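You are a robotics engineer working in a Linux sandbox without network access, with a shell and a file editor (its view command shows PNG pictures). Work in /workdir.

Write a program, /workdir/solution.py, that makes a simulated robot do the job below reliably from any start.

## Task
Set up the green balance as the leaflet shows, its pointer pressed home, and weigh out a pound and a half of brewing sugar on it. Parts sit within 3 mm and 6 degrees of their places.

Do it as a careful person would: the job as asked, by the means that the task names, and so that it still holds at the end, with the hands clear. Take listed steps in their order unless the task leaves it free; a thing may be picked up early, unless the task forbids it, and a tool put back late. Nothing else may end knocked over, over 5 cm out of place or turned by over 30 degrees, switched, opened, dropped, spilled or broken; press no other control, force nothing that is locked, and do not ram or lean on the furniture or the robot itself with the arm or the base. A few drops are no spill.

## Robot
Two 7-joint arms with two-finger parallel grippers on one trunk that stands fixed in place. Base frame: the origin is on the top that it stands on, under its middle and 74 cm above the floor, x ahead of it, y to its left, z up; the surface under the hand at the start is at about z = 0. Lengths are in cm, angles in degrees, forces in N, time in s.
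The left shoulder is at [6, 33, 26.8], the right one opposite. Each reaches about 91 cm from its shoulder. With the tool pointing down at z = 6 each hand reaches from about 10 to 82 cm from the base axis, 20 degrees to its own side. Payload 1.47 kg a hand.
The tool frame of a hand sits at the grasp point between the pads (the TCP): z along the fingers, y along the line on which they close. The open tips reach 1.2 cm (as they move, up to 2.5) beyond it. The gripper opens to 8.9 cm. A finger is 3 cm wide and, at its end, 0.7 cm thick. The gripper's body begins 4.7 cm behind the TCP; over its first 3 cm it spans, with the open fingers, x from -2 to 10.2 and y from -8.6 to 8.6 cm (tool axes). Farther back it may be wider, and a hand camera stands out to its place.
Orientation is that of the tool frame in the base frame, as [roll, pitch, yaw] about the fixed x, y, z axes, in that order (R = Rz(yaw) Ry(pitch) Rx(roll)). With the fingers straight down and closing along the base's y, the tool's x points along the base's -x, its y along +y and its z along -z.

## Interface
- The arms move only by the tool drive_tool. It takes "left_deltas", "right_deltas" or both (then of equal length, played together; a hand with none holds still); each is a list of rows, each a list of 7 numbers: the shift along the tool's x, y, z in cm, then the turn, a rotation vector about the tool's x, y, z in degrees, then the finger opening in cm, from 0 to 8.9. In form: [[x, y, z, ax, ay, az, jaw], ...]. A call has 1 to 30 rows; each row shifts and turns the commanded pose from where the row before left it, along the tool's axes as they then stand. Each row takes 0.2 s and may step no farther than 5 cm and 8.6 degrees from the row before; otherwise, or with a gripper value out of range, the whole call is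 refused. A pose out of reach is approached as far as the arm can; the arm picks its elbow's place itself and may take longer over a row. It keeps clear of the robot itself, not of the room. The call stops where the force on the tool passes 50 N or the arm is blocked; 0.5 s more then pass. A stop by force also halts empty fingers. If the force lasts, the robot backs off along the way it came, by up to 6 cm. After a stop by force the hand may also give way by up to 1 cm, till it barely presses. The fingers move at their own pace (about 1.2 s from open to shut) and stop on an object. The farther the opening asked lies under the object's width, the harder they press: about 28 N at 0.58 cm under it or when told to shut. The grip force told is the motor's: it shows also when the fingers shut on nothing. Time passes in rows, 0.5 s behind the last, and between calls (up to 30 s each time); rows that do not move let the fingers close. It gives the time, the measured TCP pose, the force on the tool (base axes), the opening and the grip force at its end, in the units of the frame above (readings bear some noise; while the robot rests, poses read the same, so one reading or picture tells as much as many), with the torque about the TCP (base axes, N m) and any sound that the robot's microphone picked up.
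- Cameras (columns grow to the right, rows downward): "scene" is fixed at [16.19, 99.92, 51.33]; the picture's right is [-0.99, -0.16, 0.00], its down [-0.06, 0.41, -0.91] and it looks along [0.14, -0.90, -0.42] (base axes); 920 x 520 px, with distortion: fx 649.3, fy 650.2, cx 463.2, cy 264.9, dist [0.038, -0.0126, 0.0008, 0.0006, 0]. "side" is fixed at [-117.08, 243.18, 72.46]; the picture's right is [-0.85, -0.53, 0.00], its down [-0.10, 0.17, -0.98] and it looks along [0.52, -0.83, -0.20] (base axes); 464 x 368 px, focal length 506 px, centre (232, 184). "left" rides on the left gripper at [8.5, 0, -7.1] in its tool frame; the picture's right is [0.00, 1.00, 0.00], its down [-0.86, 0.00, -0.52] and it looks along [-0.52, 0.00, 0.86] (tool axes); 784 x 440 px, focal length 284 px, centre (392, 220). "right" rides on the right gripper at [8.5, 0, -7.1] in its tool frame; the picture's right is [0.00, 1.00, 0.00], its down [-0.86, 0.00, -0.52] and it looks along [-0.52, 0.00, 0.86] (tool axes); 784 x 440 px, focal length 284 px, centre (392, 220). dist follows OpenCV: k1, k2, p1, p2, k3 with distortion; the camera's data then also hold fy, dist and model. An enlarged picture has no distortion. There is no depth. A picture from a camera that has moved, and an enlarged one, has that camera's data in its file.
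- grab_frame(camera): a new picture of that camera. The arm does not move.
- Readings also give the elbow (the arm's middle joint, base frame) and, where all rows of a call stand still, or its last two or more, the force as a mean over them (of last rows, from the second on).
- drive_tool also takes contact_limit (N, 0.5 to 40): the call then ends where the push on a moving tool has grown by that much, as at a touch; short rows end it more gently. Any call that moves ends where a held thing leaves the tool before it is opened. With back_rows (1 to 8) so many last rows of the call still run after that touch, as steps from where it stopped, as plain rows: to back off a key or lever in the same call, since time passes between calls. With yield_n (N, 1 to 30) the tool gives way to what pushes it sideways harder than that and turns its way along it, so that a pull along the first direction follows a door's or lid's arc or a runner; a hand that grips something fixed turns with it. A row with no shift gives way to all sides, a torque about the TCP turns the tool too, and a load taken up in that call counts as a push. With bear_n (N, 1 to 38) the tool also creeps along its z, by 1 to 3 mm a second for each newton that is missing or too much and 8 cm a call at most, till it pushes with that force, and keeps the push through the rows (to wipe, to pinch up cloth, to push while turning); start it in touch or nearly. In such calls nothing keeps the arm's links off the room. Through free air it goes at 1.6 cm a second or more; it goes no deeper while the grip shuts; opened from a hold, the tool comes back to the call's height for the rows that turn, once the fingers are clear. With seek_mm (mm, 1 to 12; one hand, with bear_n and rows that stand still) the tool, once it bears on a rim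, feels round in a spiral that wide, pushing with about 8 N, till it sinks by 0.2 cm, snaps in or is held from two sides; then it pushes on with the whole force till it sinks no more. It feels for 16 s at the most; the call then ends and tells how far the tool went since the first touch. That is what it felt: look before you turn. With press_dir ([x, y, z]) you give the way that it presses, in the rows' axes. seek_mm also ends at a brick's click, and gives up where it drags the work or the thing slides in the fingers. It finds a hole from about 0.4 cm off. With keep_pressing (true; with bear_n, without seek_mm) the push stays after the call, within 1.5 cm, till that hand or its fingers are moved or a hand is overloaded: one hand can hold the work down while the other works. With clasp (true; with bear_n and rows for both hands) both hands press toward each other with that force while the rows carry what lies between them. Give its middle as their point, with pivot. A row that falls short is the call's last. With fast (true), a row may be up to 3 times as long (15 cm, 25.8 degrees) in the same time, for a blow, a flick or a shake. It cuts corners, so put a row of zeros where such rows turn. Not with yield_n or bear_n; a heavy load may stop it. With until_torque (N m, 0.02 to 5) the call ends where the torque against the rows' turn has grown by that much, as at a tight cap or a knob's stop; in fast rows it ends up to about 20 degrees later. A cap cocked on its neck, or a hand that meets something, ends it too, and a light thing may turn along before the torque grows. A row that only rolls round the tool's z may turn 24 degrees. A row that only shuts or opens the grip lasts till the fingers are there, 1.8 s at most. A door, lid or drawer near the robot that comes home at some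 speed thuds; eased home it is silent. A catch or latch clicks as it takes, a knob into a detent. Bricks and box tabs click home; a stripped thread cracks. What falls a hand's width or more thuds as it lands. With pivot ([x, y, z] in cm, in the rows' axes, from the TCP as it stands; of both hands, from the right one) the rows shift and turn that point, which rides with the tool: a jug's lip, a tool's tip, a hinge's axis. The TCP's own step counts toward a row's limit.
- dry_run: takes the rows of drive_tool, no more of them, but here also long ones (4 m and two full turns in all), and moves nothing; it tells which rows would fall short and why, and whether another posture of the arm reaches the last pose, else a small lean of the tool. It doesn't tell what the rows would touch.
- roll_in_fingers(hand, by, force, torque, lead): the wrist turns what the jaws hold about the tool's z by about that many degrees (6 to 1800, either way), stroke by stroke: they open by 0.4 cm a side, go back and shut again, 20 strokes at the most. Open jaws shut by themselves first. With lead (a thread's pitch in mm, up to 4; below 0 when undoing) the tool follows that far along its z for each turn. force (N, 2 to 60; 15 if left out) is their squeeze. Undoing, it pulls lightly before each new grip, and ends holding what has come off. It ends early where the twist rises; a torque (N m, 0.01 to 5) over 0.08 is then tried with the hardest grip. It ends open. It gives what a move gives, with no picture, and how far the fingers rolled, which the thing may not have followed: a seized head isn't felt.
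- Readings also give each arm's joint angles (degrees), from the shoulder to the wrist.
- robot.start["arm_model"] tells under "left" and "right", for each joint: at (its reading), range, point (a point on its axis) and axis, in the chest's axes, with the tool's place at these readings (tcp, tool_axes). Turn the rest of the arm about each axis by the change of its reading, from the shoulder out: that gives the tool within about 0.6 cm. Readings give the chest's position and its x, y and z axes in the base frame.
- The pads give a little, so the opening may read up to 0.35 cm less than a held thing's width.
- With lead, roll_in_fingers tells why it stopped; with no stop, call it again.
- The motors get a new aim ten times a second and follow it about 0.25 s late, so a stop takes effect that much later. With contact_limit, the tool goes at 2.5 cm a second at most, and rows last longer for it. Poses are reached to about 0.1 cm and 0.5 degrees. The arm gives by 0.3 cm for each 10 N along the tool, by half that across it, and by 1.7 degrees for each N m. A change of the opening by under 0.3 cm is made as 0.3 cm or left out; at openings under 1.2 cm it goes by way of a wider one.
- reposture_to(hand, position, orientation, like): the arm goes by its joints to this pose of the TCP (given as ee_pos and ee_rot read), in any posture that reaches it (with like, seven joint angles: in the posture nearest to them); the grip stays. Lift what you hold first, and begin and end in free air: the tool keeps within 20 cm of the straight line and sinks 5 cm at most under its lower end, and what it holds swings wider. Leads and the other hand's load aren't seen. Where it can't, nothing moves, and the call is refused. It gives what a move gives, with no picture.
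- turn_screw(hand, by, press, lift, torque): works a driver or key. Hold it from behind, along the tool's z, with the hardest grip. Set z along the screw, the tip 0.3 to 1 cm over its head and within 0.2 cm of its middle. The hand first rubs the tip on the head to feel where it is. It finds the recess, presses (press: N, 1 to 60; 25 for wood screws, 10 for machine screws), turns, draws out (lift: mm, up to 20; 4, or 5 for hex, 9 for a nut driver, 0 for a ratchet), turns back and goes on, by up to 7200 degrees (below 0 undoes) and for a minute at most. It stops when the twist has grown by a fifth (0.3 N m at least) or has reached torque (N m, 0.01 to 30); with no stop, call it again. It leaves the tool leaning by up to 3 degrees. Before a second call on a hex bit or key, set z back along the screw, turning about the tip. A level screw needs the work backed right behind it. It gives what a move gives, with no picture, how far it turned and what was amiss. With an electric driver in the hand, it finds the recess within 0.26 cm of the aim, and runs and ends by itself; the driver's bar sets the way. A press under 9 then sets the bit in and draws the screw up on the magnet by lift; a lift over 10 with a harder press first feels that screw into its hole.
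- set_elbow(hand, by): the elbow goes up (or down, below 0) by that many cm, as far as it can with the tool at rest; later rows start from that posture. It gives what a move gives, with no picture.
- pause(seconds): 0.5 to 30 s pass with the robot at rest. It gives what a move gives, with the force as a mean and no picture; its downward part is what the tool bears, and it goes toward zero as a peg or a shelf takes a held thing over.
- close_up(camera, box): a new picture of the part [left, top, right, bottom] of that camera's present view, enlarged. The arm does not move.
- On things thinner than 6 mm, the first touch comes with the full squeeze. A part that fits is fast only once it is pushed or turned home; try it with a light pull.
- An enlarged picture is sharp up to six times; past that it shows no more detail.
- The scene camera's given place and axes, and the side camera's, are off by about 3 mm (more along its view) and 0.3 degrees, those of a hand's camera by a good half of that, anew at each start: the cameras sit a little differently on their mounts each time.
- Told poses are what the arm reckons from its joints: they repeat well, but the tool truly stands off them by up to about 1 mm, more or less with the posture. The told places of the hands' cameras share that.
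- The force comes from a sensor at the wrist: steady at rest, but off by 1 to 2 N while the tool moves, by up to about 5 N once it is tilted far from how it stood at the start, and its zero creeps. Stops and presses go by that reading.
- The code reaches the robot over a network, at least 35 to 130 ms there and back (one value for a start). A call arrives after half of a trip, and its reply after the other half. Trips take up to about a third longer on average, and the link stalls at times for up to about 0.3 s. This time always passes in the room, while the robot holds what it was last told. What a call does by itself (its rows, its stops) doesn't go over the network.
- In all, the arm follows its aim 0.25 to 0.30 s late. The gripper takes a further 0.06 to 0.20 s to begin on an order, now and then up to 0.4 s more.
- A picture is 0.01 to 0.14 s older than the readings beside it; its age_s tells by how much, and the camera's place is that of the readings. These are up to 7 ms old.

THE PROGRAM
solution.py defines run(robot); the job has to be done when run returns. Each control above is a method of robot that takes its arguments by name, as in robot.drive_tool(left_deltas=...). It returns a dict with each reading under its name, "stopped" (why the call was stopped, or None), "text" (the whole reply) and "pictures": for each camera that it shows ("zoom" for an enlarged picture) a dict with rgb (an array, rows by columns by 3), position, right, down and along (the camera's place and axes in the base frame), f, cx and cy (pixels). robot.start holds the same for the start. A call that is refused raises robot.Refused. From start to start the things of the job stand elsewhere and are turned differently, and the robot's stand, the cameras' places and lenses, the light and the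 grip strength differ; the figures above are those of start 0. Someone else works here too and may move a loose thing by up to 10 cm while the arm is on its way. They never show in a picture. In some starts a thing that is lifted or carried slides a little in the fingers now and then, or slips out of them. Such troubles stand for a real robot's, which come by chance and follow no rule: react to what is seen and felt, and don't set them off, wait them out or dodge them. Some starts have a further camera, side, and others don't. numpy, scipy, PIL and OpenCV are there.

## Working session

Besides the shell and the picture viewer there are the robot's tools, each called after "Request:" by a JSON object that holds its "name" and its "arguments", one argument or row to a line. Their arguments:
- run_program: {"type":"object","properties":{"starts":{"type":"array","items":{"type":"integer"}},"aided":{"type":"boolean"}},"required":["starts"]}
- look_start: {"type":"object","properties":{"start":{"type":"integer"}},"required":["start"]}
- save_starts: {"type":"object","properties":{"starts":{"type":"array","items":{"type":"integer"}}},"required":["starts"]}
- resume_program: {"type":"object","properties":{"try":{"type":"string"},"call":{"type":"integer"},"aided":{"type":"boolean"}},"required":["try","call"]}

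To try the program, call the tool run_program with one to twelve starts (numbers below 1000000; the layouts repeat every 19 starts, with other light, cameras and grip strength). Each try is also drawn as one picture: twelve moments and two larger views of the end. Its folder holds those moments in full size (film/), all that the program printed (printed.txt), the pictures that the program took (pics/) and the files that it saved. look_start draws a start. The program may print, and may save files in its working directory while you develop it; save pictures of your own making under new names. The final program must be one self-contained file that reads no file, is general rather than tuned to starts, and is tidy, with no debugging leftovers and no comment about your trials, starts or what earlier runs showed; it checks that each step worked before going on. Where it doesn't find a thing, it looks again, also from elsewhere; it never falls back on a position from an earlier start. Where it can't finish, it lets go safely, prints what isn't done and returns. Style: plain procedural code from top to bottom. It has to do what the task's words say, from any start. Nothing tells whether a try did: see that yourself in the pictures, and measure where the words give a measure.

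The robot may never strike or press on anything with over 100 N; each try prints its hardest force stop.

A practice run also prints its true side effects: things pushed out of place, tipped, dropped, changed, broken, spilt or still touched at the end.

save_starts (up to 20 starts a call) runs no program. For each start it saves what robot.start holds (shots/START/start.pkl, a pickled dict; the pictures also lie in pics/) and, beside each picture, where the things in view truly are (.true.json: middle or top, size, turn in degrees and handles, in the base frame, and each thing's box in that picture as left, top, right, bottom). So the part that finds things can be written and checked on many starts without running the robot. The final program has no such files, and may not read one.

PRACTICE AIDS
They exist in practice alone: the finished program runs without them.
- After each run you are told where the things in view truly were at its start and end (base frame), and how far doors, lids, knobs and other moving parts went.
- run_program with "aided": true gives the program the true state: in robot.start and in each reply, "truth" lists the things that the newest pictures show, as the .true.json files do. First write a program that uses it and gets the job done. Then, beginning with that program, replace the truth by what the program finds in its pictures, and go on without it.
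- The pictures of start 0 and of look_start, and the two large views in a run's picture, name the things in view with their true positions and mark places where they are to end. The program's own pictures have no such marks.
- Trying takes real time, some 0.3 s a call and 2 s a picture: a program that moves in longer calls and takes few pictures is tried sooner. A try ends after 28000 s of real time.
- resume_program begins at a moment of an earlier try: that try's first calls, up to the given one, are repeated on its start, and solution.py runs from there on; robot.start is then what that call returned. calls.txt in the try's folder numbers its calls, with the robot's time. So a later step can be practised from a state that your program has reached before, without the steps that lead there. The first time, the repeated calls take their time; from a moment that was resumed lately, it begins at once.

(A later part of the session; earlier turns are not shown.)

```bash
cd /workdir; python3 -c "
import json,glob,pickle
for s in range(19):
    T={}
    for f in glob.glob(f'shots/{s}/pics/*.true.json'):
        for t in json.load(open(f))['things']:
            T[(t['name'],tuple(t['centre']))]=t
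    st=pickle.load(open(f'shots/{s}/start.pkl','rb'))
    print('---',s, st['left_ee_pos'],st['right_ee_pos'],st['pictures']['scene']['position'],st['pictures']['scene']['rgb'].shape, list(st['pictures']), st['chest position'])
    for k in sorted(T):
        t=T[k]
        print('  ',t['name'],t['centre'],t.get('size',''),t.get('yaw',''),t.get('tilt',''),t.get('foot_top_z',''),t.get('axis',''),t.get('now',''))
"; python3 -c "
import pickle
st=pickle.load(open('/workdir/shots/0/start.pkl','rb'))
for k,v in st.items():
    if k!='pictures': print(k,repr(v))
for k,v in st['pictures'].items(): print(k,{a:b for a,b in v.items() if a!='rgb'})
"
```

```text
--- 0 [35.65, 16.17, 36.88] [37.06, -12.64, 34.04] [16.19 99.92 51.33] (520, 920, 3) ['scene', 'right', 'left', 'side'] [-0.01, -0.0, 26.78]
   balance beam [30.5, 5.0, 6.7]     [-1.0, 0.0, 0.0] 0.0
   grey work board [35.5, 5.0, 1.1] [80.0, 32.0, 2.1] -90.0 0 [0.0, 2.1]  
   half-pound brewing sugar pack [23.8, -30.4, 6.8] [5.3, 5.3, 11.8] -35.0 0 [0.9, 12.7]  
   half-pound brewing sugar pack [48.0, -14.7, 6.8] [5.3, 5.3, 11.8] -109.0 0 [0.9, 12.7]  
   half-pound brewing sugar pack [59.2, -27.3, 2.7] [5.3, 5.3, 11.8] -27.0 90 [0.0, 5.3]  
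   half-pound granulated sugar pack [47.5, -7.0, 5.7] [5.3, 5.3, 9.6] -90.0 0 [0.9, 10.5]  
   half-pound weight [33.4, 45.4, 1.8] [4.6, 4.6, 2.0] 142.0 23 [-0.4, 4.0]  
   kitchen balance [30.5, 5.0, 5.3] [27.0, 10.0, 8.7] -90.0 0 [0.9, 9.6]  
   long brass pan [31.9, -20.8, 2.4] [7.4, 19.4, 3.0] 92.0 0 [0.9, 3.9]  
   one-pound weight [45.9, 39.0, 2.1] [5.8, 5.8, 2.5] 12.0 0 [0.9, 3.4]  
   pan cradle [30.5, -5.0, 8.5]     [-1.0, 0.0, 0.0] -0.0
   quarter-pound weight [47.0, 24.0, 1.8] [3.6, 3.6, 1.7] -90.0 0 [0.9, 2.6]  
   red pointer [41.5, -8.5, 1.6] [1.4, 1.4, 5.6] -121.0 89 [0.6, 2.6]  
   round weight dish [22.9, 30.8, 1.8] [9.2, 9.2, 1.7] 178.0 0 [0.9, 2.6]  
   scale plate [45.5, 12.5, 3.8] [6.0, 0.4, 5.8] -90.0 0 [0.9, 6.7]  
   weight spike [30.5, 15.0, 8.8]     [-1.0, 0.0, 0.0] -0.0
--- 1 [41.96, 19.53, 31.49] [42.82, -17.49, 28.59] [ 32.47 129.99  43.11] (520, 920, 3) ['scene', 'right', 'left', 'side'] [-0.0, 0.01, 26.81]
   balance beam [30.5, 5.0, 6.7]     [-1.0, 0.0, 0.0] -0.0
   balance leaflet [62.9, 6.2, 13.3] [42.0, 19.3, 26.5] -89.0 0 [0.0, 26.5]  
   half-pound brewing sugar pack [23.2, -26.2, 6.8] [5.3, 5.3, 11.8] 75.0 0 [0.9, 12.7]  
   half-pound brewing sugar pack [33.0, -31.8, 6.8] [5.3, 5.3, 11.8] 10.0 0 [0.9, 12.7]  
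   half-pound brewing sugar pack [47.5, -16.5, 6.8] [5.3, 5.3, 11.8] -90.0 0 [0.9, 12.7]  
   half-pound granulated sugar pack [47.5, -7.0, 5.7] [5.3, 5.3, 9.6] -90.0 0 [0.9, 10.5]  
   half-pound weight [35.3, 37.8, 1.9] [4.6, 4.6, 2.0] -179.0 0 [0.9, 2.9]  
   kitchen balance [30.5, 5.0, 5.3] [27.0, 10.0, 8.7] -90.0 0 [0.9, 9.6]  
   long brass pan [30.4, -17.9, 2.4] [7.4, 19.4, 3.0] 91.0 0 [0.9, 3.9]  
   one-pound weight [42.3, 44.5, 2.1] [5.8, 5.8, 2.5] 171.0 0 [0.9, 3.4]  
   pan cradle [30.5, -5.0, 8.5]     [-1.0, 0.0, 0.0] 0.0
   quarter-pound weight [47.0, 24.0, 1.8] [3.6, 3.6, 1.7] -90.0 0 [0.9, 2.6]  
   red pointer [41.2, -10.8, 1.6] [1.4, 1.4, 5.6] 59.0 90 [0.9, 2.3]  
   round weight dish [21.9, 34.3, 1.8] [9.2, 9.2, 1.7] 68.0 0 [0.9, 2.6]  
   scale plate [45.5, 12.5, 3.8] [6.0, 0.4, 5.8] -90.0 0 [0.9, 6.7]  
   weight spike [30.5, 15.0, 8.8]     [-1.0, 0.0, 0.0] 0.0
--- 2 [47.29, 37.01, 27.24] [38.75, -5.68, 32.9] [-10.65 120.09  55.95] (520, 920, 3) ['scene', 'right', 'left', 'side'] [0.01, -0.01, 26.79]
   balance beam [25.5, 10.0, 6.7]     [-1.0, 0.0, 0.0] -0.0
   balance leaflet [57.5, 10.0, 13.3] [42.0, 19.3, 26.5] -90.0 0 [0.0, 26.5]  
   half-pound brewing sugar pack [18.4, -24.3, 6.8] [5.3, 5.3, 11.8] -90.0 0 [0.9, 12.7]  
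   half-pound brewing sugar pack [34.3, -28.8, 6.8] [5.3, 5.3, 11.8] -85.0 0 [0.9, 12.7]  
   half-pound brewing sugar pack [37.1, 6.3, 6.8] [5.3, 5.3, 11.8] -26.0 0 [0.9, 12.7]  
   half-pound granulated sugar pack [42.5, -2.0, 5.7] [5.3, 5.3, 9.6] -90.0 0 [0.9, 10.5]  
   half-pound weight [33.9, 40.1, 1.9] [4.6, 4.6, 2.0] -36.0 0 [0.9, 2.9]  
   kitchen balance [25.5, 10.0, 5.3] [27.0, 10.0, 8.7] -90.0 0 [0.9, 9.6]  
   long brass pan [25.5, -11.5, 2.4] [7.4, 19.4, 3.0] -90.0 0 [0.9, 3.9]  
   one-pound weight [34.0, 32.5, 2.1] [5.8, 5.8, 2.5] -90.0 0 [0.9, 3.4]  
   pan cradle [25.5, 0.0, 8.5]     [-1.0, 0.0, 0.0] 0.0
   quarter-pound weight [42.0, 29.0, 1.8] [3.6, 3.6, 1.7] -90.0 0 [0.9, 2.6]  
   red pointer [32.7, 20.6, 1.6] [1.4, 1.4, 5.6] -117.0 90 [0.9, 2.3]  
   round weight dish [20.3, 40.6, 1.8] [9.2, 9.2, 1.7] -94.0 0 [0.9, 2.6]  
   scale plate [40.5, 17.5, 3.8] [6.0, 0.4, 5.8] -90.0 0 [0.9, 6.7]  
   weight spike [25.5, 20.0, 8.8]     [-1.0, 0.0, 0.0] 0.0
--- 3 [43.59, 15.53, 29.61] [34.32, -18.78, 35.86] [24.67 83.76 48.95] (520, 920, 3) ['scene', 'right', 'left', 'side'] [-0.01, 0.01, 26.8]
   balance beam [25.5, 0.0, 6.7]     [-1.0, 0.0, 0.0] -0.0
   balance leaflet [57.5, 0.0, 13.3] [42.0, 19.3, 26.5] -90.0 0 [0.0, 26.5]  
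   grey work board [30.5, 0.0, 1.1] [80.0, 32.0, 2.1] -90.0 0 [0.0, 2.1]  
   half-pound brewing sugar pack [22.5, -34.4, 6.8] [5.3, 5.3, 11.8] 143.0 0 [0.9, 12.7]  
   half-pound brewing sugar pack [41.6, -37.1, 6.8] [5.3, 5.3, 11.8] 117.0 0 [0.9, 12.7]  
   half-pound brewing sugar pack [42.5, -21.5, 6.8] [5.3, 5.3, 11.8] -90.0 0 [0.9, 12.7]  
   half-pound granulated sugar pack [42.5, -12.0, 5.7] [5.3, 5.3, 9.6] -90.0 0 [0.9, 10.5]  
   half-pound weight [22.7, 33.9, 1.9] [4.6, 4.6, 2.0] -17.0 0 [0.9, 2.9]  
   long brass pan [25.5, -21.5, 2.4] [7.4, 19.4, 3.0] -90.0 0 [0.9, 3.9]  
   one-pound weight [35.2, 32.8, 2.1] [5.8, 5.8, 2.5] 73.0 0 [0.9, 3.4]  
   pan cradle [25.5, -10.0, 8.5]     [-1.0, 0.0, 0.0] 0.0
   quarter-pound weight [42.0, 19.0, 1.8] [3.6, 3.6, 1.7] -90.0 0 [0.9, 2.6]  
   red pointer [44.8, 3.3, 1.6] [1.4, 1.4, 5.6] -35.0 90 [0.9, 2.3]  
   round weight dish [23.4, 22.2, 1.8] [9.2, 9.2, 1.7] -95.0 0 [0.9, 2.6]  
   scale plate [40.5, 7.5, 3.8] [6.0, 0.4, 5.8] -90.0 0 [0.9, 6.7]  
   weight spike [25.5, 10.0, 8.8]     [-1.0, 0.0, 0.0] 0.0
--- 4 [35.92, 15.61, 36.54] [36.93, -13.14, 34.79] [-45.7  148.39  46.  ] (520, 920, 3) ['scene', 'right', 'left', 'side'] [-0.0, -0.01, 26.8]
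   balance beam [30.5, 5.0, 6.7]     [-1.0, 0.0, 0.0] -0.0
   grey work board [35.5, 5.0, 1.1] [80.0, 32.0, 2.1] -90.0 0 [0.0, 2.1]  
   half-pound brewing sugar pack [38.6, -30.8, 6.8] [5.3, 5.3, 11.8] -175.0 0 [0.9, 12.7]  
   half-pound brewing sugar pack [47.5, -16.5, 6.8] [5.3, 5.3, 11.8] -90.0 0 [0.9, 12.7]  
   half-pound brewing sugar pack [48.9, -24.6, 6.8] [5.3, 5.3, 11.8] 158.0 0 [0.9, 12.7]  
   half-pound granulated sugar pack [47.5, -7.0, 5.7] [5.3, 5.3, 9.6] -90.0 0 [0.9, 10.5]  
   half-pound weight [41.0, 39.5, 1.9] [4.6, 4.6, 2.0] -155.0 0 [0.9, 2.9]  
   kitchen balance [30.5, 5.0, 5.3] [27.0, 10.0, 8.7] -90.0 0 [0.9, 9.6]  
   long brass pan [26.0, -29.5, 2.4] [7.4, 19.4, 3.0] 175.0 0 [0.9, 3.9]  
   one-pound weight [28.7, 40.5, 2.1] [5.8, 5.8, 2.5] -10.0 0 [0.9, 3.4]  
   pan cradle [30.5, -5.0, 8.5]     [-1.0, 0.0, 0.0] 0.0
   quarter-pound weight [47.0, 24.0, 1.8] [3.6, 3.6, 1.7] -90.0 0 [0.9, 2.6]  
   red pointer [50.3, 9.1, 1.6] [1.4, 1.4, 5.6] -47.0 90 [0.9, 2.3]  
   round weight dish [22.4, 29.0, 1.8] [9.2, 9.2, 1.7] -156.0 0 [0.9, 2.6]  
   scale plate [45.5, 12.5, 3.8] [6.0, 0.4, 5.8] -90.0 0 [0.9, 6.7]  
   weight spike [30.5, 15.0, 8.8]     [-1.0, 0.0, 0.0] 0.0
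--- 5 [36.21, 14.89, 36.19] [41.64, -20.22, 30.08] [-3.05 76.43 46.34] (520, 920, 3) ['scene', 'right', 'left', 'side'] [0.0, 0.0, 26.8]
   balance beam [30.5, 0.0, 6.7]     [-1.0, 0.0, 0.0] 0.0
   balance leaflet [62.5, 0.0, 13.3] [42.0, 19.3, 26.5] -90.0 0 [0.0, 26.5]  
   half-pound brewing sugar pack [38.6, -37.8, 6.8] [5.3, 5.3, 11.8] -85.0 0 [0.9, 12.7]  
   half-pound brewing sugar pack [47.2, -30.6, 6.8] [5.3, 5.3, 11.8] 95.0 0 [0.9, 12.7]  
   half-pound brewing sugar pack [48.3, -19.9, 6.8] [5.3, 5.3, 11.8] -175.0 0 [0.9, 12.7]  
   half-pound granulated sugar pack [47.5, -12.0, 5.7] [5.3, 5.3, 9.6] -90.0 0 [0.9, 10.5]  
   half-pound weight [40.0, 34.5, 1.9] [4.6, 4.6, 2.0] 77.0 0 [0.9, 2.9]  
   kitchen balance [30.5, 0.0, 5.3] [27.0, 10.0, 8.7] -90.0 0 [0.9, 9.6]  
   long brass pan [30.5, -21.5, 2.4] [7.4, 19.4, 3.0] -90.0 0 [0.9, 3.9]  
   one-pound weight [39.8, 24.4, 2.1] [5.8, 5.8, 2.5] 69.0 0 [0.9, 3.4]  
   pan cradle [30.5, -10.0, 8.5]     [-1.0, 0.0, 0.0] -0.0
   quarter-pound weight [47.0, 19.0, 1.8] [3.6, 3.6, 1.7] -90.0 0 [0.9, 2.6]  
   red pointer [47.7, -5.2, 1.6] [1.4, 1.4, 5.6] 68.0 90 [0.9, 2.3]  
   round weight dish [22.0, 27.0, 1.8] [9.2, 9.2, 1.7] 101.0 0 [0.9, 2.6]  
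   scale plate [45.5, 7.5, 3.8] [6.0, 0.4, 5.8] -90.0 0 [0.9, 6.7]  
   weight spike [30.5, 10.0, 8.8]     [-1.0, 0.0, 0.0] -0.0
--- 6 [38.33, 8.13, 31.03] [38.91, -25.0, 32.17] [-9.12 -0.64 79.42] (520, 920, 3) ['scene', 'right', 'left', 'side'] [0.0, -0.0, 26.8]
   balance beam [30.5, -5.0, 6.7]     [-1.0, 0.0, 0.0] -0.0
   grey work board [35.5, -5.0, 1.1] [80.0, 32.0, 2.1] -90.0 0 [0.0, 2.1]  
   half-pound brewing sugar pack [32.8, -39.0, 6.8] [5.3, 5.3, 11.8] -147.0 0 [0.9, 12.7]  
   half-pound brewing sugar pack [46.4, -42.7, 6.8] [5.3, 5.3, 11.8] -171.0 0 [0.9, 12.7]  
   half-pound brewing sugar pack [47.5, -26.5, 6.8] [5.3, 5.3, 11.8] -90.0 0 [0.9, 12.7]  
   half-pound granulated sugar pack [47.5, -17.0, 5.7] [5.3, 5.3, 9.6] -90.0 0 [0.9, 10.5]  
   half-pound weight [30.4, 23.2, 1.9] [4.6, 4.6, 2.0] 148.0 0 [0.9, 2.9]  
   kitchen balance [30.5, -5.0, 5.3] [27.0, 10.0, 8.7] -90.0 0 [0.9, 9.6]  
   long brass pan [30.5, -26.5, 2.4] [7.4, 19.4, 3.0] -90.0 0 [0.9, 3.9]  
   one-pound weight [30.0, 14.2, 2.1] [5.8, 5.8, 2.5] -120.0 0 [0.9, 3.4]  
   pan cradle [30.5, -15.0, 8.5]     [-1.0, 0.0, 0.0] 0.0
   quarter-pound weight [47.0, 14.0, 1.8] [3.6, 3.6, 1.7] -90.0 0 [0.9, 2.6]  
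   red pointer [39.6, -5.5, 1.6] [1.4, 1.4, 5.6] -136.0 90 [0.9, 2.3]  
   round weight dish [46.4, 28.4, 1.8] [9.2, 9.2, 1.7] -174.0 0 [0.9, 2.6]  
   scale plate [45.5, 2.5, 3.8] [6.0, 0.4, 5.8] -90.0 0 [0.9, 6.7]  
   weight spike [30.5, 5.0, 8.8]     [-1.0, 0.0, 0.0] 0.0
--- 7 [34.83, 17.86, 36.03] [44.1, -14.03, 27.92] [17.31 87.39 44.25] (520, 920, 3) ['scene', 'right', 'left', 'side'] [0.0, -0.02, 26.79]
   balance beam [30.5, 5.0, 6.7]     [-1.0, 0.0, 0.0] 0.0
   balance leaflet [63.3, 5.9, 13.3] [42.0, 19.3, 26.5] -89.0 0 [0.0, 26.5]  
   grey work board [35.5, 5.0, 1.1] [80.0, 32.0, 2.1] -90.0 0 [0.0, 2.1]  
   half-pound brewing sugar pack [28.5, -34.3, 6.8] [5.3, 5.3, 11.8] 42.0 0 [0.9, 12.7]  
   half-pound brewing sugar pack [45.6, -24.0, 6.8] [5.3, 5.3, 11.8] 57.0 0 [0.9, 12.7]  
   half-pound brewing sugar pack [47.5, -16.5, 6.8] [5.3, 5.3, 11.8] -90.0 0 [0.9, 12.7]  
   half-pound granulated sugar pack [47.5, -7.0, 5.7] [5.3, 5.3, 9.6] -90.0 0 [0.9, 10.5]  
   half-pound weight [28.8, 39.7, 1.9] [4.6, 4.6, 2.0] 80.0 0 [0.9, 2.9]  
   kitchen balance [30.5, 5.0, 5.3] [27.0, 10.0, 8.7] -90.0 0 [0.9, 9.6]  
   long brass pan [25.0, -22.5, 2.4] [7.4, 19.4, 3.0] -103.0 0 [0.9, 3.9]  
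   one-pound weight [31.1, 31.0, 2.1] [5.8, 5.8, 2.5] 61.0 0 [0.9, 3.4]  
   pan cradle [30.5, -5.0, 8.5]     [-1.0, 0.0, 0.0] -0.0
   red pointer [39.0, 18.0, 1.6] [1.4, 1.4, 5.6] -163.0 89 [0.6, 2.6]  
   round weight dish [18.8, 23.4, 1.6] [9.2, 9.2, 1.7] -82.0 10 [-0.1, 3.4]  
   scale plate [45.5, 12.5, 3.8] [6.0, 0.4, 5.8] -90.0 0 [0.9, 6.7]  
   weight spike [30.5, 15.0, 8.8]     [-1.0, 0.0, 0.0] -0.0
--- 8 [36.39, 14.36, 35.95] [41.87, -19.71, 31.86] [13.8  72.41 54.8 ] (520, 920, 3) ['scene', 'right', 'left', 'side'] [0.01, 0.01, 26.8]
   balance beam [30.5, -5.0, 6.7]     [-1.0, 0.0, 0.0] -0.0
   balance leaflet [62.5, -5.0, 13.3] [42.0, 19.3, 26.5] -90.0 0 [0.0, 26.5]  
   grey work board [35.5, -5.0, 1.1] [80.0, 32.0, 2.1] -90.0 0 [0.0, 2.1]  
   half-pound brewing sugar pack [36.1, -35.6, 6.8] [5.3, 5.3, 11.8] -153.0 0 [0.9, 12.7]  
   half-pound brewing sugar pack [45.8, -34.7, 6.8] [5.3, 5.3, 11.8] 107.0 0 [0.9, 12.7]  
   half-pound brewing sugar pack [46.6, -25.0, 6.8] [5.3, 5.3, 11.8] -46.0 0 [0.9, 12.7]  
   half-pound granulated sugar pack [47.5, -17.0, 5.7] [5.3, 5.3, 9.6] -90.0 0 [0.9, 10.5]  
   half-pound weight [48.0, 25.7, 1.9] [4.6, 4.6, 2.0] -151.0 0 [0.9, 2.9]  
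   kitchen balance [30.5, -5.0, 5.3] [27.0, 10.0, 8.7] -90.0 0 [0.9, 9.6]  
   long brass pan [30.5, -26.5, 2.4] [7.4, 19.4, 3.0] -90.0 0 [0.9, 3.9]  
   one-pound weight [39.0, 17.5, 2.1] [5.8, 5.8, 2.5] -90.0 0 [0.9, 3.4]  
   pan cradle [30.5, -15.0, 8.5]     [-1.0, 0.0, 0.0] 0.0
   red pointer [42.3, 10.2, 1.6] [1.4, 1.4, 5.6] -167.0 90 [0.9, 2.3]  
   round weight dish [20.7, 22.2, 1.8] [9.2, 9.2, 1.7] 112.0 0 [0.9, 2.6]  
   scale plate [45.5, 2.5, 3.8] [6.0, 0.4, 5.8] -90.0 0 [0.9, 6.7]  
   weight spike [30.5, 5.0, 8.8]     [-1.0, 0.0, 0.0] 0.0
--- 9 [37.36, 27.31, 36.66] [38.83, -4.9, 29.75] [ 7.5  96.96 52.77] (520, 920, 3) ['scene', 'right', 'left', 'side'] [0.0, -0.01, 26.79]
   balance beam [25.5, 10.0, 6.7]     [-1.0, 0.0, 0.0] -0.0
   balance leaflet [58.2, 9.3, 13.3] [42.0, 19.3, 26.5] -89.0 0 [0.0, 26.5]  
   grey work board [30.5, 10.0, 1.1] [80.0, 32.0, 2.1] -90.0 0 [0.0, 2.1]  
   half-pound brewing sugar pack [19.3, -25.4, 6.8] [5.3, 5.3, 11.8] -82.0 0 [0.9, 12.7]  
   half-pound brewing sugar pack [38.9, -29.9, 6.8] [5.3, 5.3, 11.8] -126.0 0 [0.9, 12.7]  
   half-pound brewing sugar pack [42.5, -11.5, 6.8] [5.3, 5.3, 11.8] -90.0 0 [0.9, 12.7]  
   half-pound granulated sugar pack [42.5, -2.0, 5.7] [5.3, 5.3, 9.6] -90.0 0 [0.9, 10.5]  
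   half-pound weight [19.1, 42.8, 1.9] [4.6, 4.6, 2.0] 159.0 0 [0.9, 2.9]  
   kitchen balance [25.5, 10.0, 5.3] [27.0, 10.0, 8.7] -90.0 0 [0.9, 9.6]  
   long brass pan [25.5, -11.5, 2.4] [7.4, 19.4, 3.0] -90.0 0 [0.9, 3.9]  
   one-pound weight [30.8, 35.4, 2.1] [5.8, 5.8, 2.5] -178.0 0 [0.9, 3.4]  
   pan cradle [25.5, 0.0, 8.5]     [-1.0, 0.0, 0.0] 0.0
   red pointer [37.3, 6.3, 1.6] [1.4, 1.4, 5.6] -159.0 90 [0.9, 2.3]  
   round weight dish [35.4, 47.6, 1.8] [9.2, 9.2, 1.7] -16.0 0 [0.9, 2.6]  
   scale plate [40.5, 17.5, 3.8] [6.0, 0.4, 5.8] -90.0 0 [0.9, 6.7]  
   weight spike [25.5, 20.0, 8.8]     [-1.0, 0.0, 0.0] 0.0
--- 10 [38.09, 9.05, 37.08] [38.57, -25.55, 33.65] [53.18 77.71 43.2 ] (520, 920, 3) ['scene', 'right', 'left', 'side'] [-0.02, 0.0, 26.79]
   balance beam [25.5, 0.0, 6.7]     [-1.0, 0.0, 0.0] 0.0
   balance leaflet [58.2, 1.1, 13.3] [42.0, 19.3, 26.5] -90.0 0 [0.0, 26.5]  
   half-pound brewing sugar pack [21.3, -37.5, 6.8] [5.3, 5.3, 11.8] 28.0 0 [0.9, 12.7]  
   half-pound brewing sugar pack [34.6, -33.8, 6.8] [5.3, 5.3, 11.8] -105.0 0 [0.9, 12.7]  
   half-pound brewing sugar pack [34.6, -18.3, 6.8] [5.3, 5.3, 11.8] 70.0 0 [0.9, 12.7]  
   half-pound granulated sugar pack [42.5, -12.0, 5.7] [5.3, 5.3, 9.6] -90.0 0 [0.9, 10.5]  
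   half-pound weight [32.8, 34.4, 1.9] [4.6, 4.6, 2.0] 135.0 0 [0.9, 2.9]  
   kitchen balance [25.5, 0.0, 5.3] [27.0, 10.0, 8.7] -90.0 0 [0.9, 9.6]  
   long brass pan [17.7, -19.2, 2.4] [7.4, 19.4, 3.0] 89.0 0 [0.9, 3.9]  
   one-pound weight [21.6, 34.5, 2.1] [5.8, 5.8, 2.5] -154.0 0 [0.9, 3.4]  
   pan cradle [25.5, -10.0, 8.5]     [-1.0, 0.0, 0.0] -0.0
   quarter-pound weight [42.0, 19.0, 1.8] [3.6, 3.6, 1.7] -90.0 0 [0.9, 2.6]  
   red pointer [40.5, -4.8, 1.6] [1.4, 1.4, 5.6] 46.0 90 [0.9, 2.3]  
   round weight dish [20.0, 21.1, 1.8] [9.2, 9.2, 1.7] -80.0 0 [0.9, 2.6]  
   scale plate [40.5, 7.5, 3.8] [6.0, 0.4, 5.8] -90.0 0 [0.9, 6.7]  
   weight spike [25.5, 10.0, 8.8]     [-1.0, 0.0, 0.0] -0.0
--- 11 [44.25, 30.47, 27.6] [45.51, -8.47, 27.78] [ 6.53 91.46 51.22] (520, 920, 3) ['scene', 'right', 'left', 'side'] [0.0, -0.02, 26.77]
   balance beam [30.5, 5.0, 6.7]     [-1.0, 0.0, 0.0] 0.0
   balance leaflet [62.5, 5.0, 13.3] [42.0, 19.3, 26.5] -90.0 0 [0.0, 26.5]  
   grey work board [35.5, 5.0, 1.1] [80.0, 32.0, 2.1] -90.0 0 [0.0, 2.1]  
   half-pound brewing sugar pack [27.4, -25.4, 6.8] [5.3, 5.3, 11.8] 105.0 0 [0.9, 12.7]  
   half-pound brewing sugar pack [47.5, -16.5, 6.8] [5.3, 5.3, 11.8] -90.0 0 [0.9, 12.7]  
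   half-pound brewing sugar pack [50.7, -29.4, 6.8] [5.3, 5.3, 11.8] 134.0 0 [0.9, 12.7]  
   half-pound granulated sugar pack [47.5, -7.0, 5.7] [5.3, 5.3, 9.6] -90.0 0 [0.9, 10.5]  
   half-pound weight [35.3, 43.1, 1.9] [4.6, 4.6, 2.0] 62.0 0 [0.9, 2.9]  
   long brass pan [30.5, -16.5, 2.4] [7.4, 19.4, 3.0] -90.0 0 [0.9, 3.9]  
   one-pound weight [39.0, 27.5, 2.1] [5.8, 5.8, 2.5] -90.0 0 [0.9, 3.4]  
   pan cradle [30.5, -5.0, 8.5]     [-1.0, 0.0, 0.0] 0.0
   quarter-pound weight [47.0, 24.0, 1.8] [3.6, 3.6, 1.7] -90.0 0 [0.9, 2.6]  
   red pointer [39.6, 14.9, 1.6] [1.4, 1.4, 5.6] 95.0 90 [0.9, 2.3]  
   round weight dish [24.0, 30.1, 1.8] [9.2, 9.2, 1.7] -18.0 0 [0.9, 2.6]  
   scale plate [45.5, 12.5, 3.8] [6.0, 0.4, 5.8] -90.0 0 [0.9, 6.7]  
   weight spike [30.5, 15.0, 8.8]     [-1.0, 0.0, 0.0] 0.0
--- 12 [39.57, 37.24, 27.8] [53.31, 1.27, 27.31] [ 11.8  127.55  72.54] (520, 920, 3) ['scene', 'right', 'left', 'side'] [-0.01, 0.02, 26.82]
   balance beam [30.5, 15.0, 6.7]     [-1.0, 0.0, 0.0] 0.0
   balance leaflet [63.0, 15.8, 13.3] [42.0, 19.3, 26.5] -90.0 0 [0.0, 26.5]  
   half-pound brewing sugar pack [25.7, -18.8, 6.8] [5.3, 5.3, 11.8] -165.0 0 [0.9, 12.7]  
   half-pound brewing sugar pack [39.1, -34.4, 2.7] [5.3, 5.3, 11.8] 165.0 90 [0.0, 5.3]  
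   half-pound brewing sugar pack [39.2, -2.8, 6.8] [5.3, 5.3, 11.8] -9.0 0 [0.9, 12.7]  
   half-pound granulated sugar pack [47.5, 3.0, 5.7] [5.3, 5.3, 9.6] -90.0 0 [0.9, 10.5]  
   half-pound weight [41.9, 47.7, 1.9] [4.6, 4.6, 2.0] 37.0 0 [0.9, 2.9]  
   kitchen balance [30.5, 15.0, 5.3] [27.0, 10.0, 8.7] -90.0 0 [0.9, 9.6]  
   long brass pan [21.9, -5.1, 2.4] [7.4, 19.4, 3.0] 92.0 0 [0.9, 3.9]  
   one-pound weight [27.5, 49.5, 2.1] [5.8, 5.8, 2.5] -127.0 0 [0.9, 3.4]  
   pan cradle [30.5, 5.0, 8.5]     [-1.0, 0.0, 0.0] -0.0
   quarter-pound weight [47.0, 34.0, 1.8] [3.6, 3.6, 1.7] -90.0 0 [0.9, 2.6]  
   red pointer [50.0, 28.8, 1.7] [1.4, 1.4, 5.6] 110.0 85 [0.6, 2.8]  
   round weight dish [25.1, 36.4, 1.8] [9.2, 9.2, 1.7] -4.0 0 [0.9, 2.6]  
   scale plate [45.5, 22.5, 3.8] [6.0, 0.4, 5.8] -90.0 0 [0.9, 6.7]  
   weight spike [30.5, 25.0, 8.8]     [-1.0, 0.0, 0.0] -0.0
--- 13 [37.9, 26.55, 35.66] [38.64, -6.43, 29.94] [ 4.04 90.58 44.41] (520, 920, 3) ['scene', 'right', 'left', 'side'] [-0.01, -0.01, 26.8]
   balance beam [30.5, 10.0, 6.7]     [-1.0, 0.0, 0.0] 0.0
   grey work board [35.5, 10.0, 1.1] [80.0, 32.0, 2.1] -90.0 0 [0.0, 2.1]  
   half-pound brewing sugar pack [25.6, -25.9, 6.8] [5.3, 5.3, 11.8] -173.0 0 [0.9, 12.7]  
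   half-pound brewing sugar pack [46.4, -21.7, 6.8] [5.3, 5.3, 11.8] -19.0 0 [0.9, 12.7]  
   half-pound brewing sugar pack [46.5, -11.3, 6.8] [5.3, 5.3, 11.8] 149.0 0 [0.9, 12.7]  
   half-pound granulated sugar pack [47.5, -2.0, 5.7] [5.3, 5.3, 9.6] -90.0 0 [0.9, 10.5]  
   half-pound weight [43.5, 44.3, 1.9] [4.6, 4.6, 2.0] -41.0 0 [0.9, 2.9]  
   kitchen balance [30.5, 10.0, 5.3] [27.0, 10.0, 8.7] -90.0 0 [0.9, 9.6]  
   long brass pan [30.5, -11.5, 2.4] [7.4, 19.4, 3.0] -90.0 0 [0.9, 3.9]  
   one-pound weight [30.7, 29.0, 2.1] [5.8, 5.8, 2.5] -118.0 0 [0.9, 3.4]  
   pan cradle [30.5, 0.0, 8.5]     [-1.0, 0.0, 0.0] -0.0
   quarter-pound weight [47.0, 29.0, 1.8] [3.6, 3.6, 1.7] -90.0 0 [0.9, 2.6]  
   red pointer [50.1, 2.8, 1.6] [1.4, 1.4, 5.6] -145.0 90 [0.9, 2.3]  
   round weight dish [26.1, 39.7, 1.8] [9.2, 9.2, 1.7] -81.0 0 [0.9, 2.6]  
   scale plate [45.5, 17.5, 3.8] [6.0, 0.4, 5.8] -90.0 0 [0.9, 6.7]  
   weight spike [30.5, 20.0, 8.8]     [-1.0, 0.0, 0.0] -0.0
--- 14 [41.22, 21.11, 28.87] [35.85, -15.72, 35.05] [51.91 87.16 35.15] (520, 920, 3) ['scene', 'right', 'left', 'side'] [0.01, 0.01, 26.82]
   balance beam [30.5, 0.0, 6.7]     [-1.0, 0.0, 0.0] 0.0
   grey work board [35.5, 0.0, 1.1] [80.0, 32.0, 2.1] -90.0 0 [0.0, 2.1]  
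   half-pound brewing sugar pack [31.6, -39.5, 6.8] [5.3, 5.3, 11.8] -76.0 0 [0.9, 12.7]  
   half-pound brewing sugar pack [41.1, -37.7, 6.8] [5.3, 5.3, 11.8] 41.0 0 [0.9, 12.7]  
   half-pound brewing sugar pack [46.1, -20.0, 6.8] [5.3, 5.3, 11.8] -90.0 0 [0.9, 12.7]  
   half-pound granulated sugar pack [47.5, -12.0, 5.7] [5.3, 5.3, 9.6] -90.0 0 [0.9, 10.5]  
   half-pound weight [35.0, 41.1, 1.6] [4.6, 4.6, 2.0] 178.0 17 [0.0, 3.3]  
   kitchen balance [30.5, 0.0, 5.3] [27.0, 10.0, 8.7] -90.0 0 [0.9, 9.6]  
   long brass pan [23.0, -22.6, 2.4] [7.4, 19.4, 3.0] -69.0 0 [0.9, 3.9]  
   one-pound weight [31.7, 27.4, 2.1] [5.8, 5.8, 2.5] 79.0 0 [0.9, 3.4]  
   pan cradle [30.5, -10.0, 8.5]     [-1.0, 0.0, 0.0] -0.0
   quarter-pound weight [47.0, 19.0, 1.8] [3.6, 3.6, 1.7] -90.0 0 [0.9, 2.6]  
   red pointer [48.4, 12.4, 1.6] [1.4, 1.4, 5.6] 164.0 90 [0.9, 2.3]  
   round weight dish [19.8, 29.3, 1.8] [9.2, 9.2, 1.7] -39.0 0 [0.9, 2.6]  
   scale plate [45.5, 7.5, 3.8] [6.0, 0.4, 5.8] -90.0 0 [0.9, 6.7]  
   weight spike [30.5, 10.0, 8.8]     [-1.0, 0.0, 0.0] -0.0
--- 15 [37.34, 27.38, 33.82] [38.97, -3.82, 29.11] [ 26.47 102.47  37.17] (520, 920, 3) ['scene', 'right', 'left', 'side'] [-0.0, -0.0, 26.78]
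   balance beam [30.5, 10.0, 6.7]     [-1.0, 0.0, 0.0] -0.0
   grey work board [35.5, 10.0, 1.1] [80.0, 32.0, 2.1] -90.0 0 [0.0, 2.1]  
   half-pound brewing sugar pack [26.2, -22.5, 6.8] [5.3, 5.3, 11.8] -76.0 0 [0.9, 12.7]  
   half-pound brewing sugar pack [37.9, -11.3, 6.8] [5.3, 5.3, 11.8] -2.0 0 [0.9, 12.7]  
   half-pound brewing sugar pack [48.1, -18.9, 6.8] [5.3, 5.3, 11.8] -167.0 0 [0.9, 12.7]  
   half-pound granulated sugar pack [47.5, -2.0, 5.7] [5.3, 5.3, 9.6] -90.0 0 [0.9, 10.5]  
   half-pound weight [37.9, 49.1, 1.9] [4.6, 4.6, 2.0] -41.0 0 [0.9, 2.9]  
   kitchen balance [30.5, 10.0, 5.3] [27.0, 10.0, 8.7] -90.0 0 [0.9, 9.6]  
   long brass pan [18.4, -2.8, 2.2] [7.4, 19.4, 3.0] -8.0 9 [0.0, 4.5]  
   one-pound weight [48.7, 36.3, 2.1] [5.8, 5.8, 2.5] 122.0 0 [0.9, 3.4]  
   pan cradle [30.5, 0.0, 8.5]     [-1.0, 0.0, 0.0] 0.0
   quarter-pound weight [47.0, 29.0, 1.8] [3.6, 3.6, 1.7] -90.0 0 [0.9, 2.6]  
   red pointer [49.0, 10.2, 1.6] [1.4, 1.4, 5.6] -56.0 90 [0.9, 2.3]  
   round weight dish [27.0, 42.7, 1.8] [9.2, 9.2, 1.7] 114.0 0 [0.9, 2.6]  
   scale plate [45.5, 17.5, 3.8] [6.0, 0.4, 5.8] -90.0 0 [0.9, 6.7]  
   weight spike [30.5, 20.0, 8.8]     [-1.0, 0.0, 0.0] 0.0
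--- 16 [38.11, 9.05, 28.87] [33.13, -20.82, 36.46] [36.13 82.45 33.19] (520, 920, 3) ['scene', 'right', 'left', 'side'] [-0.0, -0.0, 26.8]
   balance beam [30.5, 0.0, 6.7]     [-1.0, 0.0, 0.0] -0.0
   grey work board [35.5, 0.0, 1.1] [80.0, 32.0, 2.1] -90.0 0 [0.0, 2.1]  
   half-pound brewing sugar pack [24.2, -35.2, 6.8] [5.3, 5.3, 11.8] -31.0 0 [0.9, 12.7]  
   half-pound brewing sugar pack [39.2, -35.9, 6.8] [5.3, 5.3, 11.8] 81.0 0 [0.9, 12.7]  
   half-pound brewing sugar pack [47.5, -21.5, 6.8] [5.3, 5.3, 11.8] -90.0 0 [0.9, 12.7]  
   half-pound granulated sugar pack [47.5, -12.0, 5.7] [5.3, 5.3, 9.6] -90.0 0 [0.9, 10.5]  
   half-pound weight [40.2, 31.5, 1.9] [4.6, 4.6, 2.0] -94.0 0 [0.9, 2.9]  
   kitchen balance [30.5, 0.0, 5.3] [27.0, 10.0, 8.7] -90.0 0 [0.9, 9.6]  
   long brass pan [30.5, -21.5, 2.4] [7.4, 19.4, 3.0] -90.0 0 [0.9, 3.9]  
   one-pound weight [47.3, 26.5, 2.1] [5.8, 5.8, 2.5] -84.0 0 [0.9, 3.4]  
   pan cradle [30.5, -10.0, 8.5]     [-1.0, 0.0, 0.0] 0.0
   quarter-pound weight [47.0, 19.0, 1.8] [3.6, 3.6, 1.7] -90.0 0 [0.9, 2.6]  
   red pointer [42.8, -17.4, 1.6] [1.4, 1.4, 5.6] -8.0 90 [0.9, 2.3]  
   round weight dish [21.6, 21.1, 1.8] [9.2, 9.2, 1.7] -146.0 0 [0.9, 2.6]  
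   scale plate [45.5, 7.5, 3.8] [6.0, 0.4, 5.8] -90.0 0 [0.9, 6.7]  
   weight spike [30.5, 10.0, 8.8]     [-1.0, 0.0, 0.0] 0.0
--- 17 [33.32, 20.58, 37.42] [37.39, -11.49, 31.16] [-1.55 82.61 51.02] (520, 920, 3) ['scene', 'right', 'left', 'side'] [0.02, 0.0, 26.79]
   balance beam [30.5, 10.0, 6.7]     [-1.0, 0.0, 0.0] 0.0
   grey work board [35.5, 10.0, 1.1] [80.0, 32.0, 2.1] -90.0 0 [0.0, 2.1]  
   half-pound brewing sugar pack [25.8, -29.2, 6.8] [5.3, 5.3, 11.8] -74.0 0 [0.9, 12.7]  
   half-pound brewing sugar pack [36.4, -37.9, 2.7] [5.3, 5.3, 11.8] -35.0 90 [0.0, 5.3]  
   half-pound brewing sugar pack [47.5, -11.5, 6.8] [5.3, 5.3, 11.8] -90.0 0 [0.9, 12.7]  
   half-pound granulated sugar pack [47.5, -2.0, 5.7] [5.3, 5.3, 9.6] -90.0 0 [0.9, 10.5]  
   half-pound weight [42.1, 40.9, 1.9] [4.6, 4.6, 2.0] 120.0 0 [0.9, 2.9]  
   kitchen balance [30.5, 10.0, 5.3] [27.0, 10.0, 8.7] -90.0 0 [0.9, 9.6]  
   long brass pan [32.0, -18.3, 2.4] [7.4, 19.4, 3.0] -104.0 0 [0.9, 3.9]  
   one-pound weight [39.0, 32.5, 2.1] [5.8, 5.8, 2.5] -90.0 0 [0.9, 3.4]  
   pan cradle [30.5, 0.0, 8.5]     [-1.0, 0.0, 0.0] -0.0
   quarter-pound weight [47.0, 29.0, 1.8] [3.6, 3.6, 1.7] -90.0 0 [0.9, 2.6]  
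   red pointer [41.4, 15.8, 1.6] [1.4, 1.4, 5.6] -82.0 89 [0.6, 2.6]  
   round weight dish [26.5, 36.3, 1.8] [9.2, 9.2, 1.7] 83.0 0 [0.9, 2.6]  
   scale plate [45.5, 17.5, 3.8] [6.0, 0.4, 5.8] -90.0 0 [0.9, 6.7]  
   weight spike [30.5, 20.0, 8.8]     [-1.0, 0.0, 0.0] -0.0
--- 18 [40.69, 22.02, 28.49] [36.14, -15.07, 35.19] [-5.14 88.88 34.27] (520, 920, 3) ['scene', 'right', 'left', 'side'] [-0.0, -0.0, 26.79]
   balance beam [30.5, 5.0, 6.7]     [-1.0, 0.0, 0.0] -0.0
   grey work board [35.5, 5.0, 1.1] [80.0, 32.0, 2.1] -90.0 0 [0.0, 2.1]  
   half-pound brewing sugar pack [29.7, -43.1, 2.7] [5.3, 5.3, 11.8] 111.0 90 [0.0, 5.3]  
   half-pound brewing sugar pack [40.9, -32.8, 6.8] [5.3, 5.3, 11.8] 14.0 0 [0.9, 12.7]  
   half-pound brewing sugar pack [47.5, -16.5, 6.8] [5.3, 5.3, 11.8] -90.0 0 [0.9, 12.7]  
   half-pound granulated sugar pack [47.5, -7.0, 5.7] [5.3, 5.3, 9.6] -90.0 0 [0.9, 10.5]  
   half-pound weight [26.1, 39.1, 1.9] [4.6, 4.6, 2.0] -174.0 0 [0.9, 2.9]  
   kitchen balance [30.5, 5.0, 5.3] [27.0, 10.0, 8.7] -90.0 0 [0.9, 9.6]  
   long brass pan [26.2, -17.5, 2.4] [7.4, 19.4, 3.0] 87.0 0 [0.9, 3.9]  
   one-pound weight [28.8, 23.6, 2.1] [5.8, 5.8, 2.5] 110.0 0 [0.9, 3.4]  
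   pan cradle [30.5, -5.0, 8.5]     [-1.0, 0.0, 0.0] 0.0
   quarter-pound weight [47.0, 24.0, 1.8] [3.6, 3.6, 1.7] -90.0 0 [0.9, 2.6]  
   red pointer [40.3, -1.0, 1.6] [1.4, 1.4, 5.6] -160.0 89 [0.6, 2.6]  
   round weight dish [37.6, 41.7, 1.8] [9.2, 9.2, 1.7] 79.0 0 [0.9, 2.6]  
   scale plate [45.5, 12.5, 3.8] [6.0, 0.4, 5.8] -90.0 0 [0.9, 6.7]  
   weight spike [30.5, 15.0, 8.8]     [-1.0, 0.0, 0.0] 0.0
stopped None
text 'time: 0.0\nleft_ee_pos: [35.65, 16.17, 36.88]\nleft_ee_rot: [180.0, 0.0, 179.9]\nleft_force: [0.0, 0.0, 0.0]\nleft_ft_torque: [0.0, 0.0, 0.0]\nleft_width: 8.87\nleft_gripper_force: 0.1\nleft_joint angles: [61.1, -28.9, -22.9, 118.3, -10.8, 88.6, -139.1]\nleft_elbow: [3.02, 42.7, 54.8]\nright_ee_pos: [37.06, -12.64, 34.04]\nright_ee_rot: [-180.0, 0.0, -179.9]\nright_force: [0.0, 0.0, 0.0]\nright_ft_torque: [0.0, 0.0, 0.0]\nright_width: 8.87\nright_gripper_force: 0.0\nright_joint angles: [60.9, -22.8, -22.2, 119.0, -8.5, 82.3, -138.6]\nright_elbow: [4.42, -40.0, 55.68]\nchest position: [-0.01, -0.0, 26.78]\nchest axes: [[1.0, 0.0004, 0.0], [-0.0004, 1.0, 0.0], [0.0, 0.0, 1.0]]'
time 0.0
left_ee_pos [35.65, 16.17, 36.88]
left_ee_rot [180.0, 0.0, 179.9]
left_force [0.0, 0.0, 0.0]
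left_ft_torque [0.0, 0.0, 0.0]
left_width 8.87
left_gripper_force 0.1
left_joint angles [61.1, -28.9, -22.9, 118.3, -10.8, 88.6, -139.1]
left_elbow [3.02, 42.7, 54.8]
right_ee_pos [37.06, -12.64, 34.04]
right_ee_rot [-180.0, 0.0, -179.9]
right_force [0.0, 0.0, 0.0]
right_ft_torque [0.0, 0.0, 0.0]
right_width 8.87
right_gripper_force 0.0
right_joint angles [60.9, -22.8, -22.2, 119.0, -8.5, 82.3, -138.6]
right_elbow [4.42, -40.0, 55.68]
chest position [-0.01, -0.0, 26.78]
chest axes [[1.0, 0.0004, 0.0], [-0.0004, 1.0, 0.0], [0.0, 0.0, 1.0]]
arm_model {'left': {'at': [61.09, -28.85, -22.94, 118.33, -10.85, 88.6, -139.12], 'range': [[-175.0, 175.0], [-116.0, 118.0], [-175.0, 175.0], [-3.0, 181.0], [-175.0, 175.0], [-95.0, 178.0], [-175.0, 175.0]], 'point': [[6.0, 33.0, 0.0], [6.0, 33.0, 0.0], [-0.83, 45.38, 25.67], [3.0, 42.66, 28.0], [29.93, 21.16, 34.77], [29.93, 21.16, 34.77], [35.67, 16.18, 25.07]], 'axis': [[0.0, 0.0, -1.0], [0.8754, 0.4834, 0.0], [0.2332, -0.4224, -0.8759], [0.6412, 0.744, -0.1881], [-0.7542, 0.6561, 0.0244], [0.6563, 0.7545, 0.0], [0.0, -0.0001, 1.0]], 'slides': [False, False, False, False, False, False, False], 'tcp': [35.67, 16.18, 10.09], 'tool_axes': [[-1.0, 0.0024, 0.0], [0.0024, 1.0, 0.0001], [0.0, 0.0001, -1.0]]}, 'right': {'at': [60.93, -22.82, -22.21, 119.04, -8.5, 82.34, -138.58], 'range': [[-175.0, 175.0], [-116.0, 118.0], [-175.0, 175.0], [-3.0, 181.0], [-175.0, 175.0], [-95.0, 178.0], [-175.0, 175.0]], 'point': [[6.0, -33.0, 0.0], [6.0, -33.0, 0.0], [0.48, -42.93, 27.01], [4.39, -39.98, 28.9], [31.36, -17.69, 31.92], [31.36, -17.69, 31.92], [37.05, -12.66, 22.22]], 'axis': [[0.0, 0.0, 1.0], [-0.874, 0.4859, 0.0], [-0.1884, -0.339, 0.9217], [-0.6399, 0.7543, 0.1466], [0.7428, 0.6561, -0.1335], [-0.662, 0.7495, 0.0001], [-0.0002, -0.0001, -1.0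]], 'slides': [False, False, False, False, False, False, False], 'tcp': [37.05, -12.66, 7.24], 'tool_axes': [[-1.0, -0.0006, 0.0002], [-0.0006, 1.0, -0.0001], [-0.0002, -0.0001, -1.0]]}}
scene {'position': array([16.19, 99.92, 51.33]), 'right': array([-0.9879, -0.1552,  0.    ]), 'down': array([-0.0645,  0.4105, -0.9096]), 'along': array([ 0.1411, -0.8986, -0.4155]), 'f': 649.3, 'cx': 463.2, 'cy': 264.9, 'fy': 650.2, 'dist': array([ 0.038 , -0.0126,  0.0008,  0.0006,  0.    ]), 'model': 'radial', 'age_s': 0.04}
right {'position': array([ 28.54, -12.72,  41.08]), 'right': array([-6.e-04,  1.e+00,  5.e-04]), 'down': array([8.556e-01, 2.000e-04, 5.175e-01]), 'along': array([ 5.175e-01,  7.000e-04, -8.556e-01]), 'f': 283.6, 'cx': 392.0, 'cy': 220.0, 'age_s': 0.018}
left {'position': array([27.27, 16.09, 43.87]), 'right': array([2.4e-03, 1.0e+00, 9.0e-04]), 'down': array([ 0.8555, -0.0026,  0.5177]), 'along': array([ 5.177e-01, -5.000e-04, -8.556e-01]), 'f': 283.6, 'cx': 392.0, 'cy': 220.0, 'age_s': 0.025}
side {'position': array([-117.08,  243.18,   72.46]), 'right': array([-0.8492, -0.528 ,  0.    ]), 'down': array([-0.1049,  0.1688, -0.9801]), 'along': array([ 0.5175, -0.8323, -0.1987]), 'f': 505.5, 'cx': 232.0, 'cy': 184.0, 'age_s': 0.029}
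```

```bash
mkdir -p /workdir/dev; cd /workdir; cat > dev/lib0.py <<'EOF'
import numpy as np, cv2, pickle
from scipy.spatial.transform import Rotation as Rot

class S: pass
st=S()
def init(robot):
    st.robot=robot; st.last=robot.start
    st.cmd={h:pose_of(robot.start,h) for h in('left','right')}
    st.jaw={h:min(8.9,robot.start[h+'_width']) for h in('left','right')}
def pose_of(r,h):
    return np.array(r[h+'_ee_pos'],float),Rot.from_euler('xyz',r[h+'_ee_rot'],degrees=True).as_matrix()
def down(yaw=0,pitch=0):
    return Rot.from_euler('z',yaw,degrees=True).as_matrix()@Rot.from_euler('y',-pitch,degrees=True).as_matrix()@np.diag([-1.,1,-1])
def rows_to(p0,R0,p1,R1,jaw,step=4.5,ang=8):
    rv=Rot.from_matrix(R0.T@R1).as_rotvec(degrees=True)
    n=max(1,int(np.ceil(max(np.linalg.norm(p1-p0)/step,np.linalg.norm(rv)/ang))))
    rows=[];R=R0
    for i in range(n):
        d=R.T@(p1-p0)/n
        rows.append([*map(float,d),*map(float,rv/n),float(jaw)])
        R=R@Rot.from_rotvec(rv/n,degrees=True).as_matrix()
    return rows
def move(h,p,R=None,jaw=None,step=4.5,ang=8,**kw):
    p0,R0=st.cmd[h]; p=np.array(p,float)
    if R is None:R=R0
    if jaw is not None: st.jaw[h]=jaw
    rows=rows_to(p0,R0,p,R,st.jaw[h],step,ang)
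    for i in range(0,len(rows),30):
        r=st.robot.drive_tool(**{h+'_deltas':rows[i:i+30]},**kw); st.last=r
        if r['stopped']:
            print('STOP',r['stopped']); st.cmd[h]=pose_of(r,h); return r
    st.cmd[h]=(p,R)
    q,Q=pose_of(r,h)
    print(h,'at',q,'err',np.round(q-p,2),np.round(Rot.from_matrix(R.T@Q).as_rotvec(degrees=True),2),r[h+'_joint angles'],list(r['pictures']))
    return r
def look_pose(cam,target,xhint):
    """tool pose which puts the hand camera at cam looking at target"""
    a=np.array(target,float)-cam;a/=np.linalg.norm(a)
    rt=np.array(xhint,float); rt-=a*(rt@a); rt/=np.linalg.norm(rt)
    dn=np.cross(a,rt)
    C=np.array([[0,1,0],[-.8556,0,-.5176],[-.5176,0,.8556]]).T
    R=np.c_[rt,dn,a]@C.T
    R=Rot.from_matrix(R).as_matrix()
    return np.array(cam)-R@np.array([8.5,0,-7.1]),R
def proj(pic,P):
    d=np.asarray(P,float)-pic['position']
    z=d@pic['along']
    return np.stack([pic['cx']+pic['f']*(d@pic['right'])/z,pic['cy']+pic['f']*(d@pic['down'])/z],-1)
def zoom(h,P,w,pic=None):
    if pic is None: pic=st.robot.grab_frame(camera=h)['pictures'][h]
    u,v=proj(pic,P); H,W=pic['rgb'].shape[:2]
    hh=w*H/W
    u=np.clip(u,w/2,W-w/2);v=np.clip(v,hh/2,H-hh/2)
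    r=st.robot.close_up(camera=h,box=[int(u-w/2),int(v-hh/2),int(u+w/2),int(v+hh/2)])
    return r['pictures']['zoom']
EOF
cat dev/lib0.py > solution.py; cat >> solution.py <<'EOF'
def run(robot):
    init(robot)
    move('right',[37,-30,34])
    p,R=look_pose(np.array([33,5,33.]),[62.5,5,13.3],[0,1,0])
    r=move('left',p,R)
    print(r['text'])
    r=robot.grab_frame(camera='left'); print(r['text'])
    pic=r['pictures']['left']
    z=zoom('left',[62.5,5,13.3],480,pic); print({k:v for k,v in z.items() if k!='rgb'},z['rgb'].shape)
    up=np.array([np.sin(np.radians(30)),0,np.cos(np.radians(30))])
    for dy in(14,5,-5,-14):
        for du in (7,-1,-10):
            zoom('left',np.array([62.5,5+dy,13.3])+up*du,170,pic)
EOF
```

```text
(no output)
```

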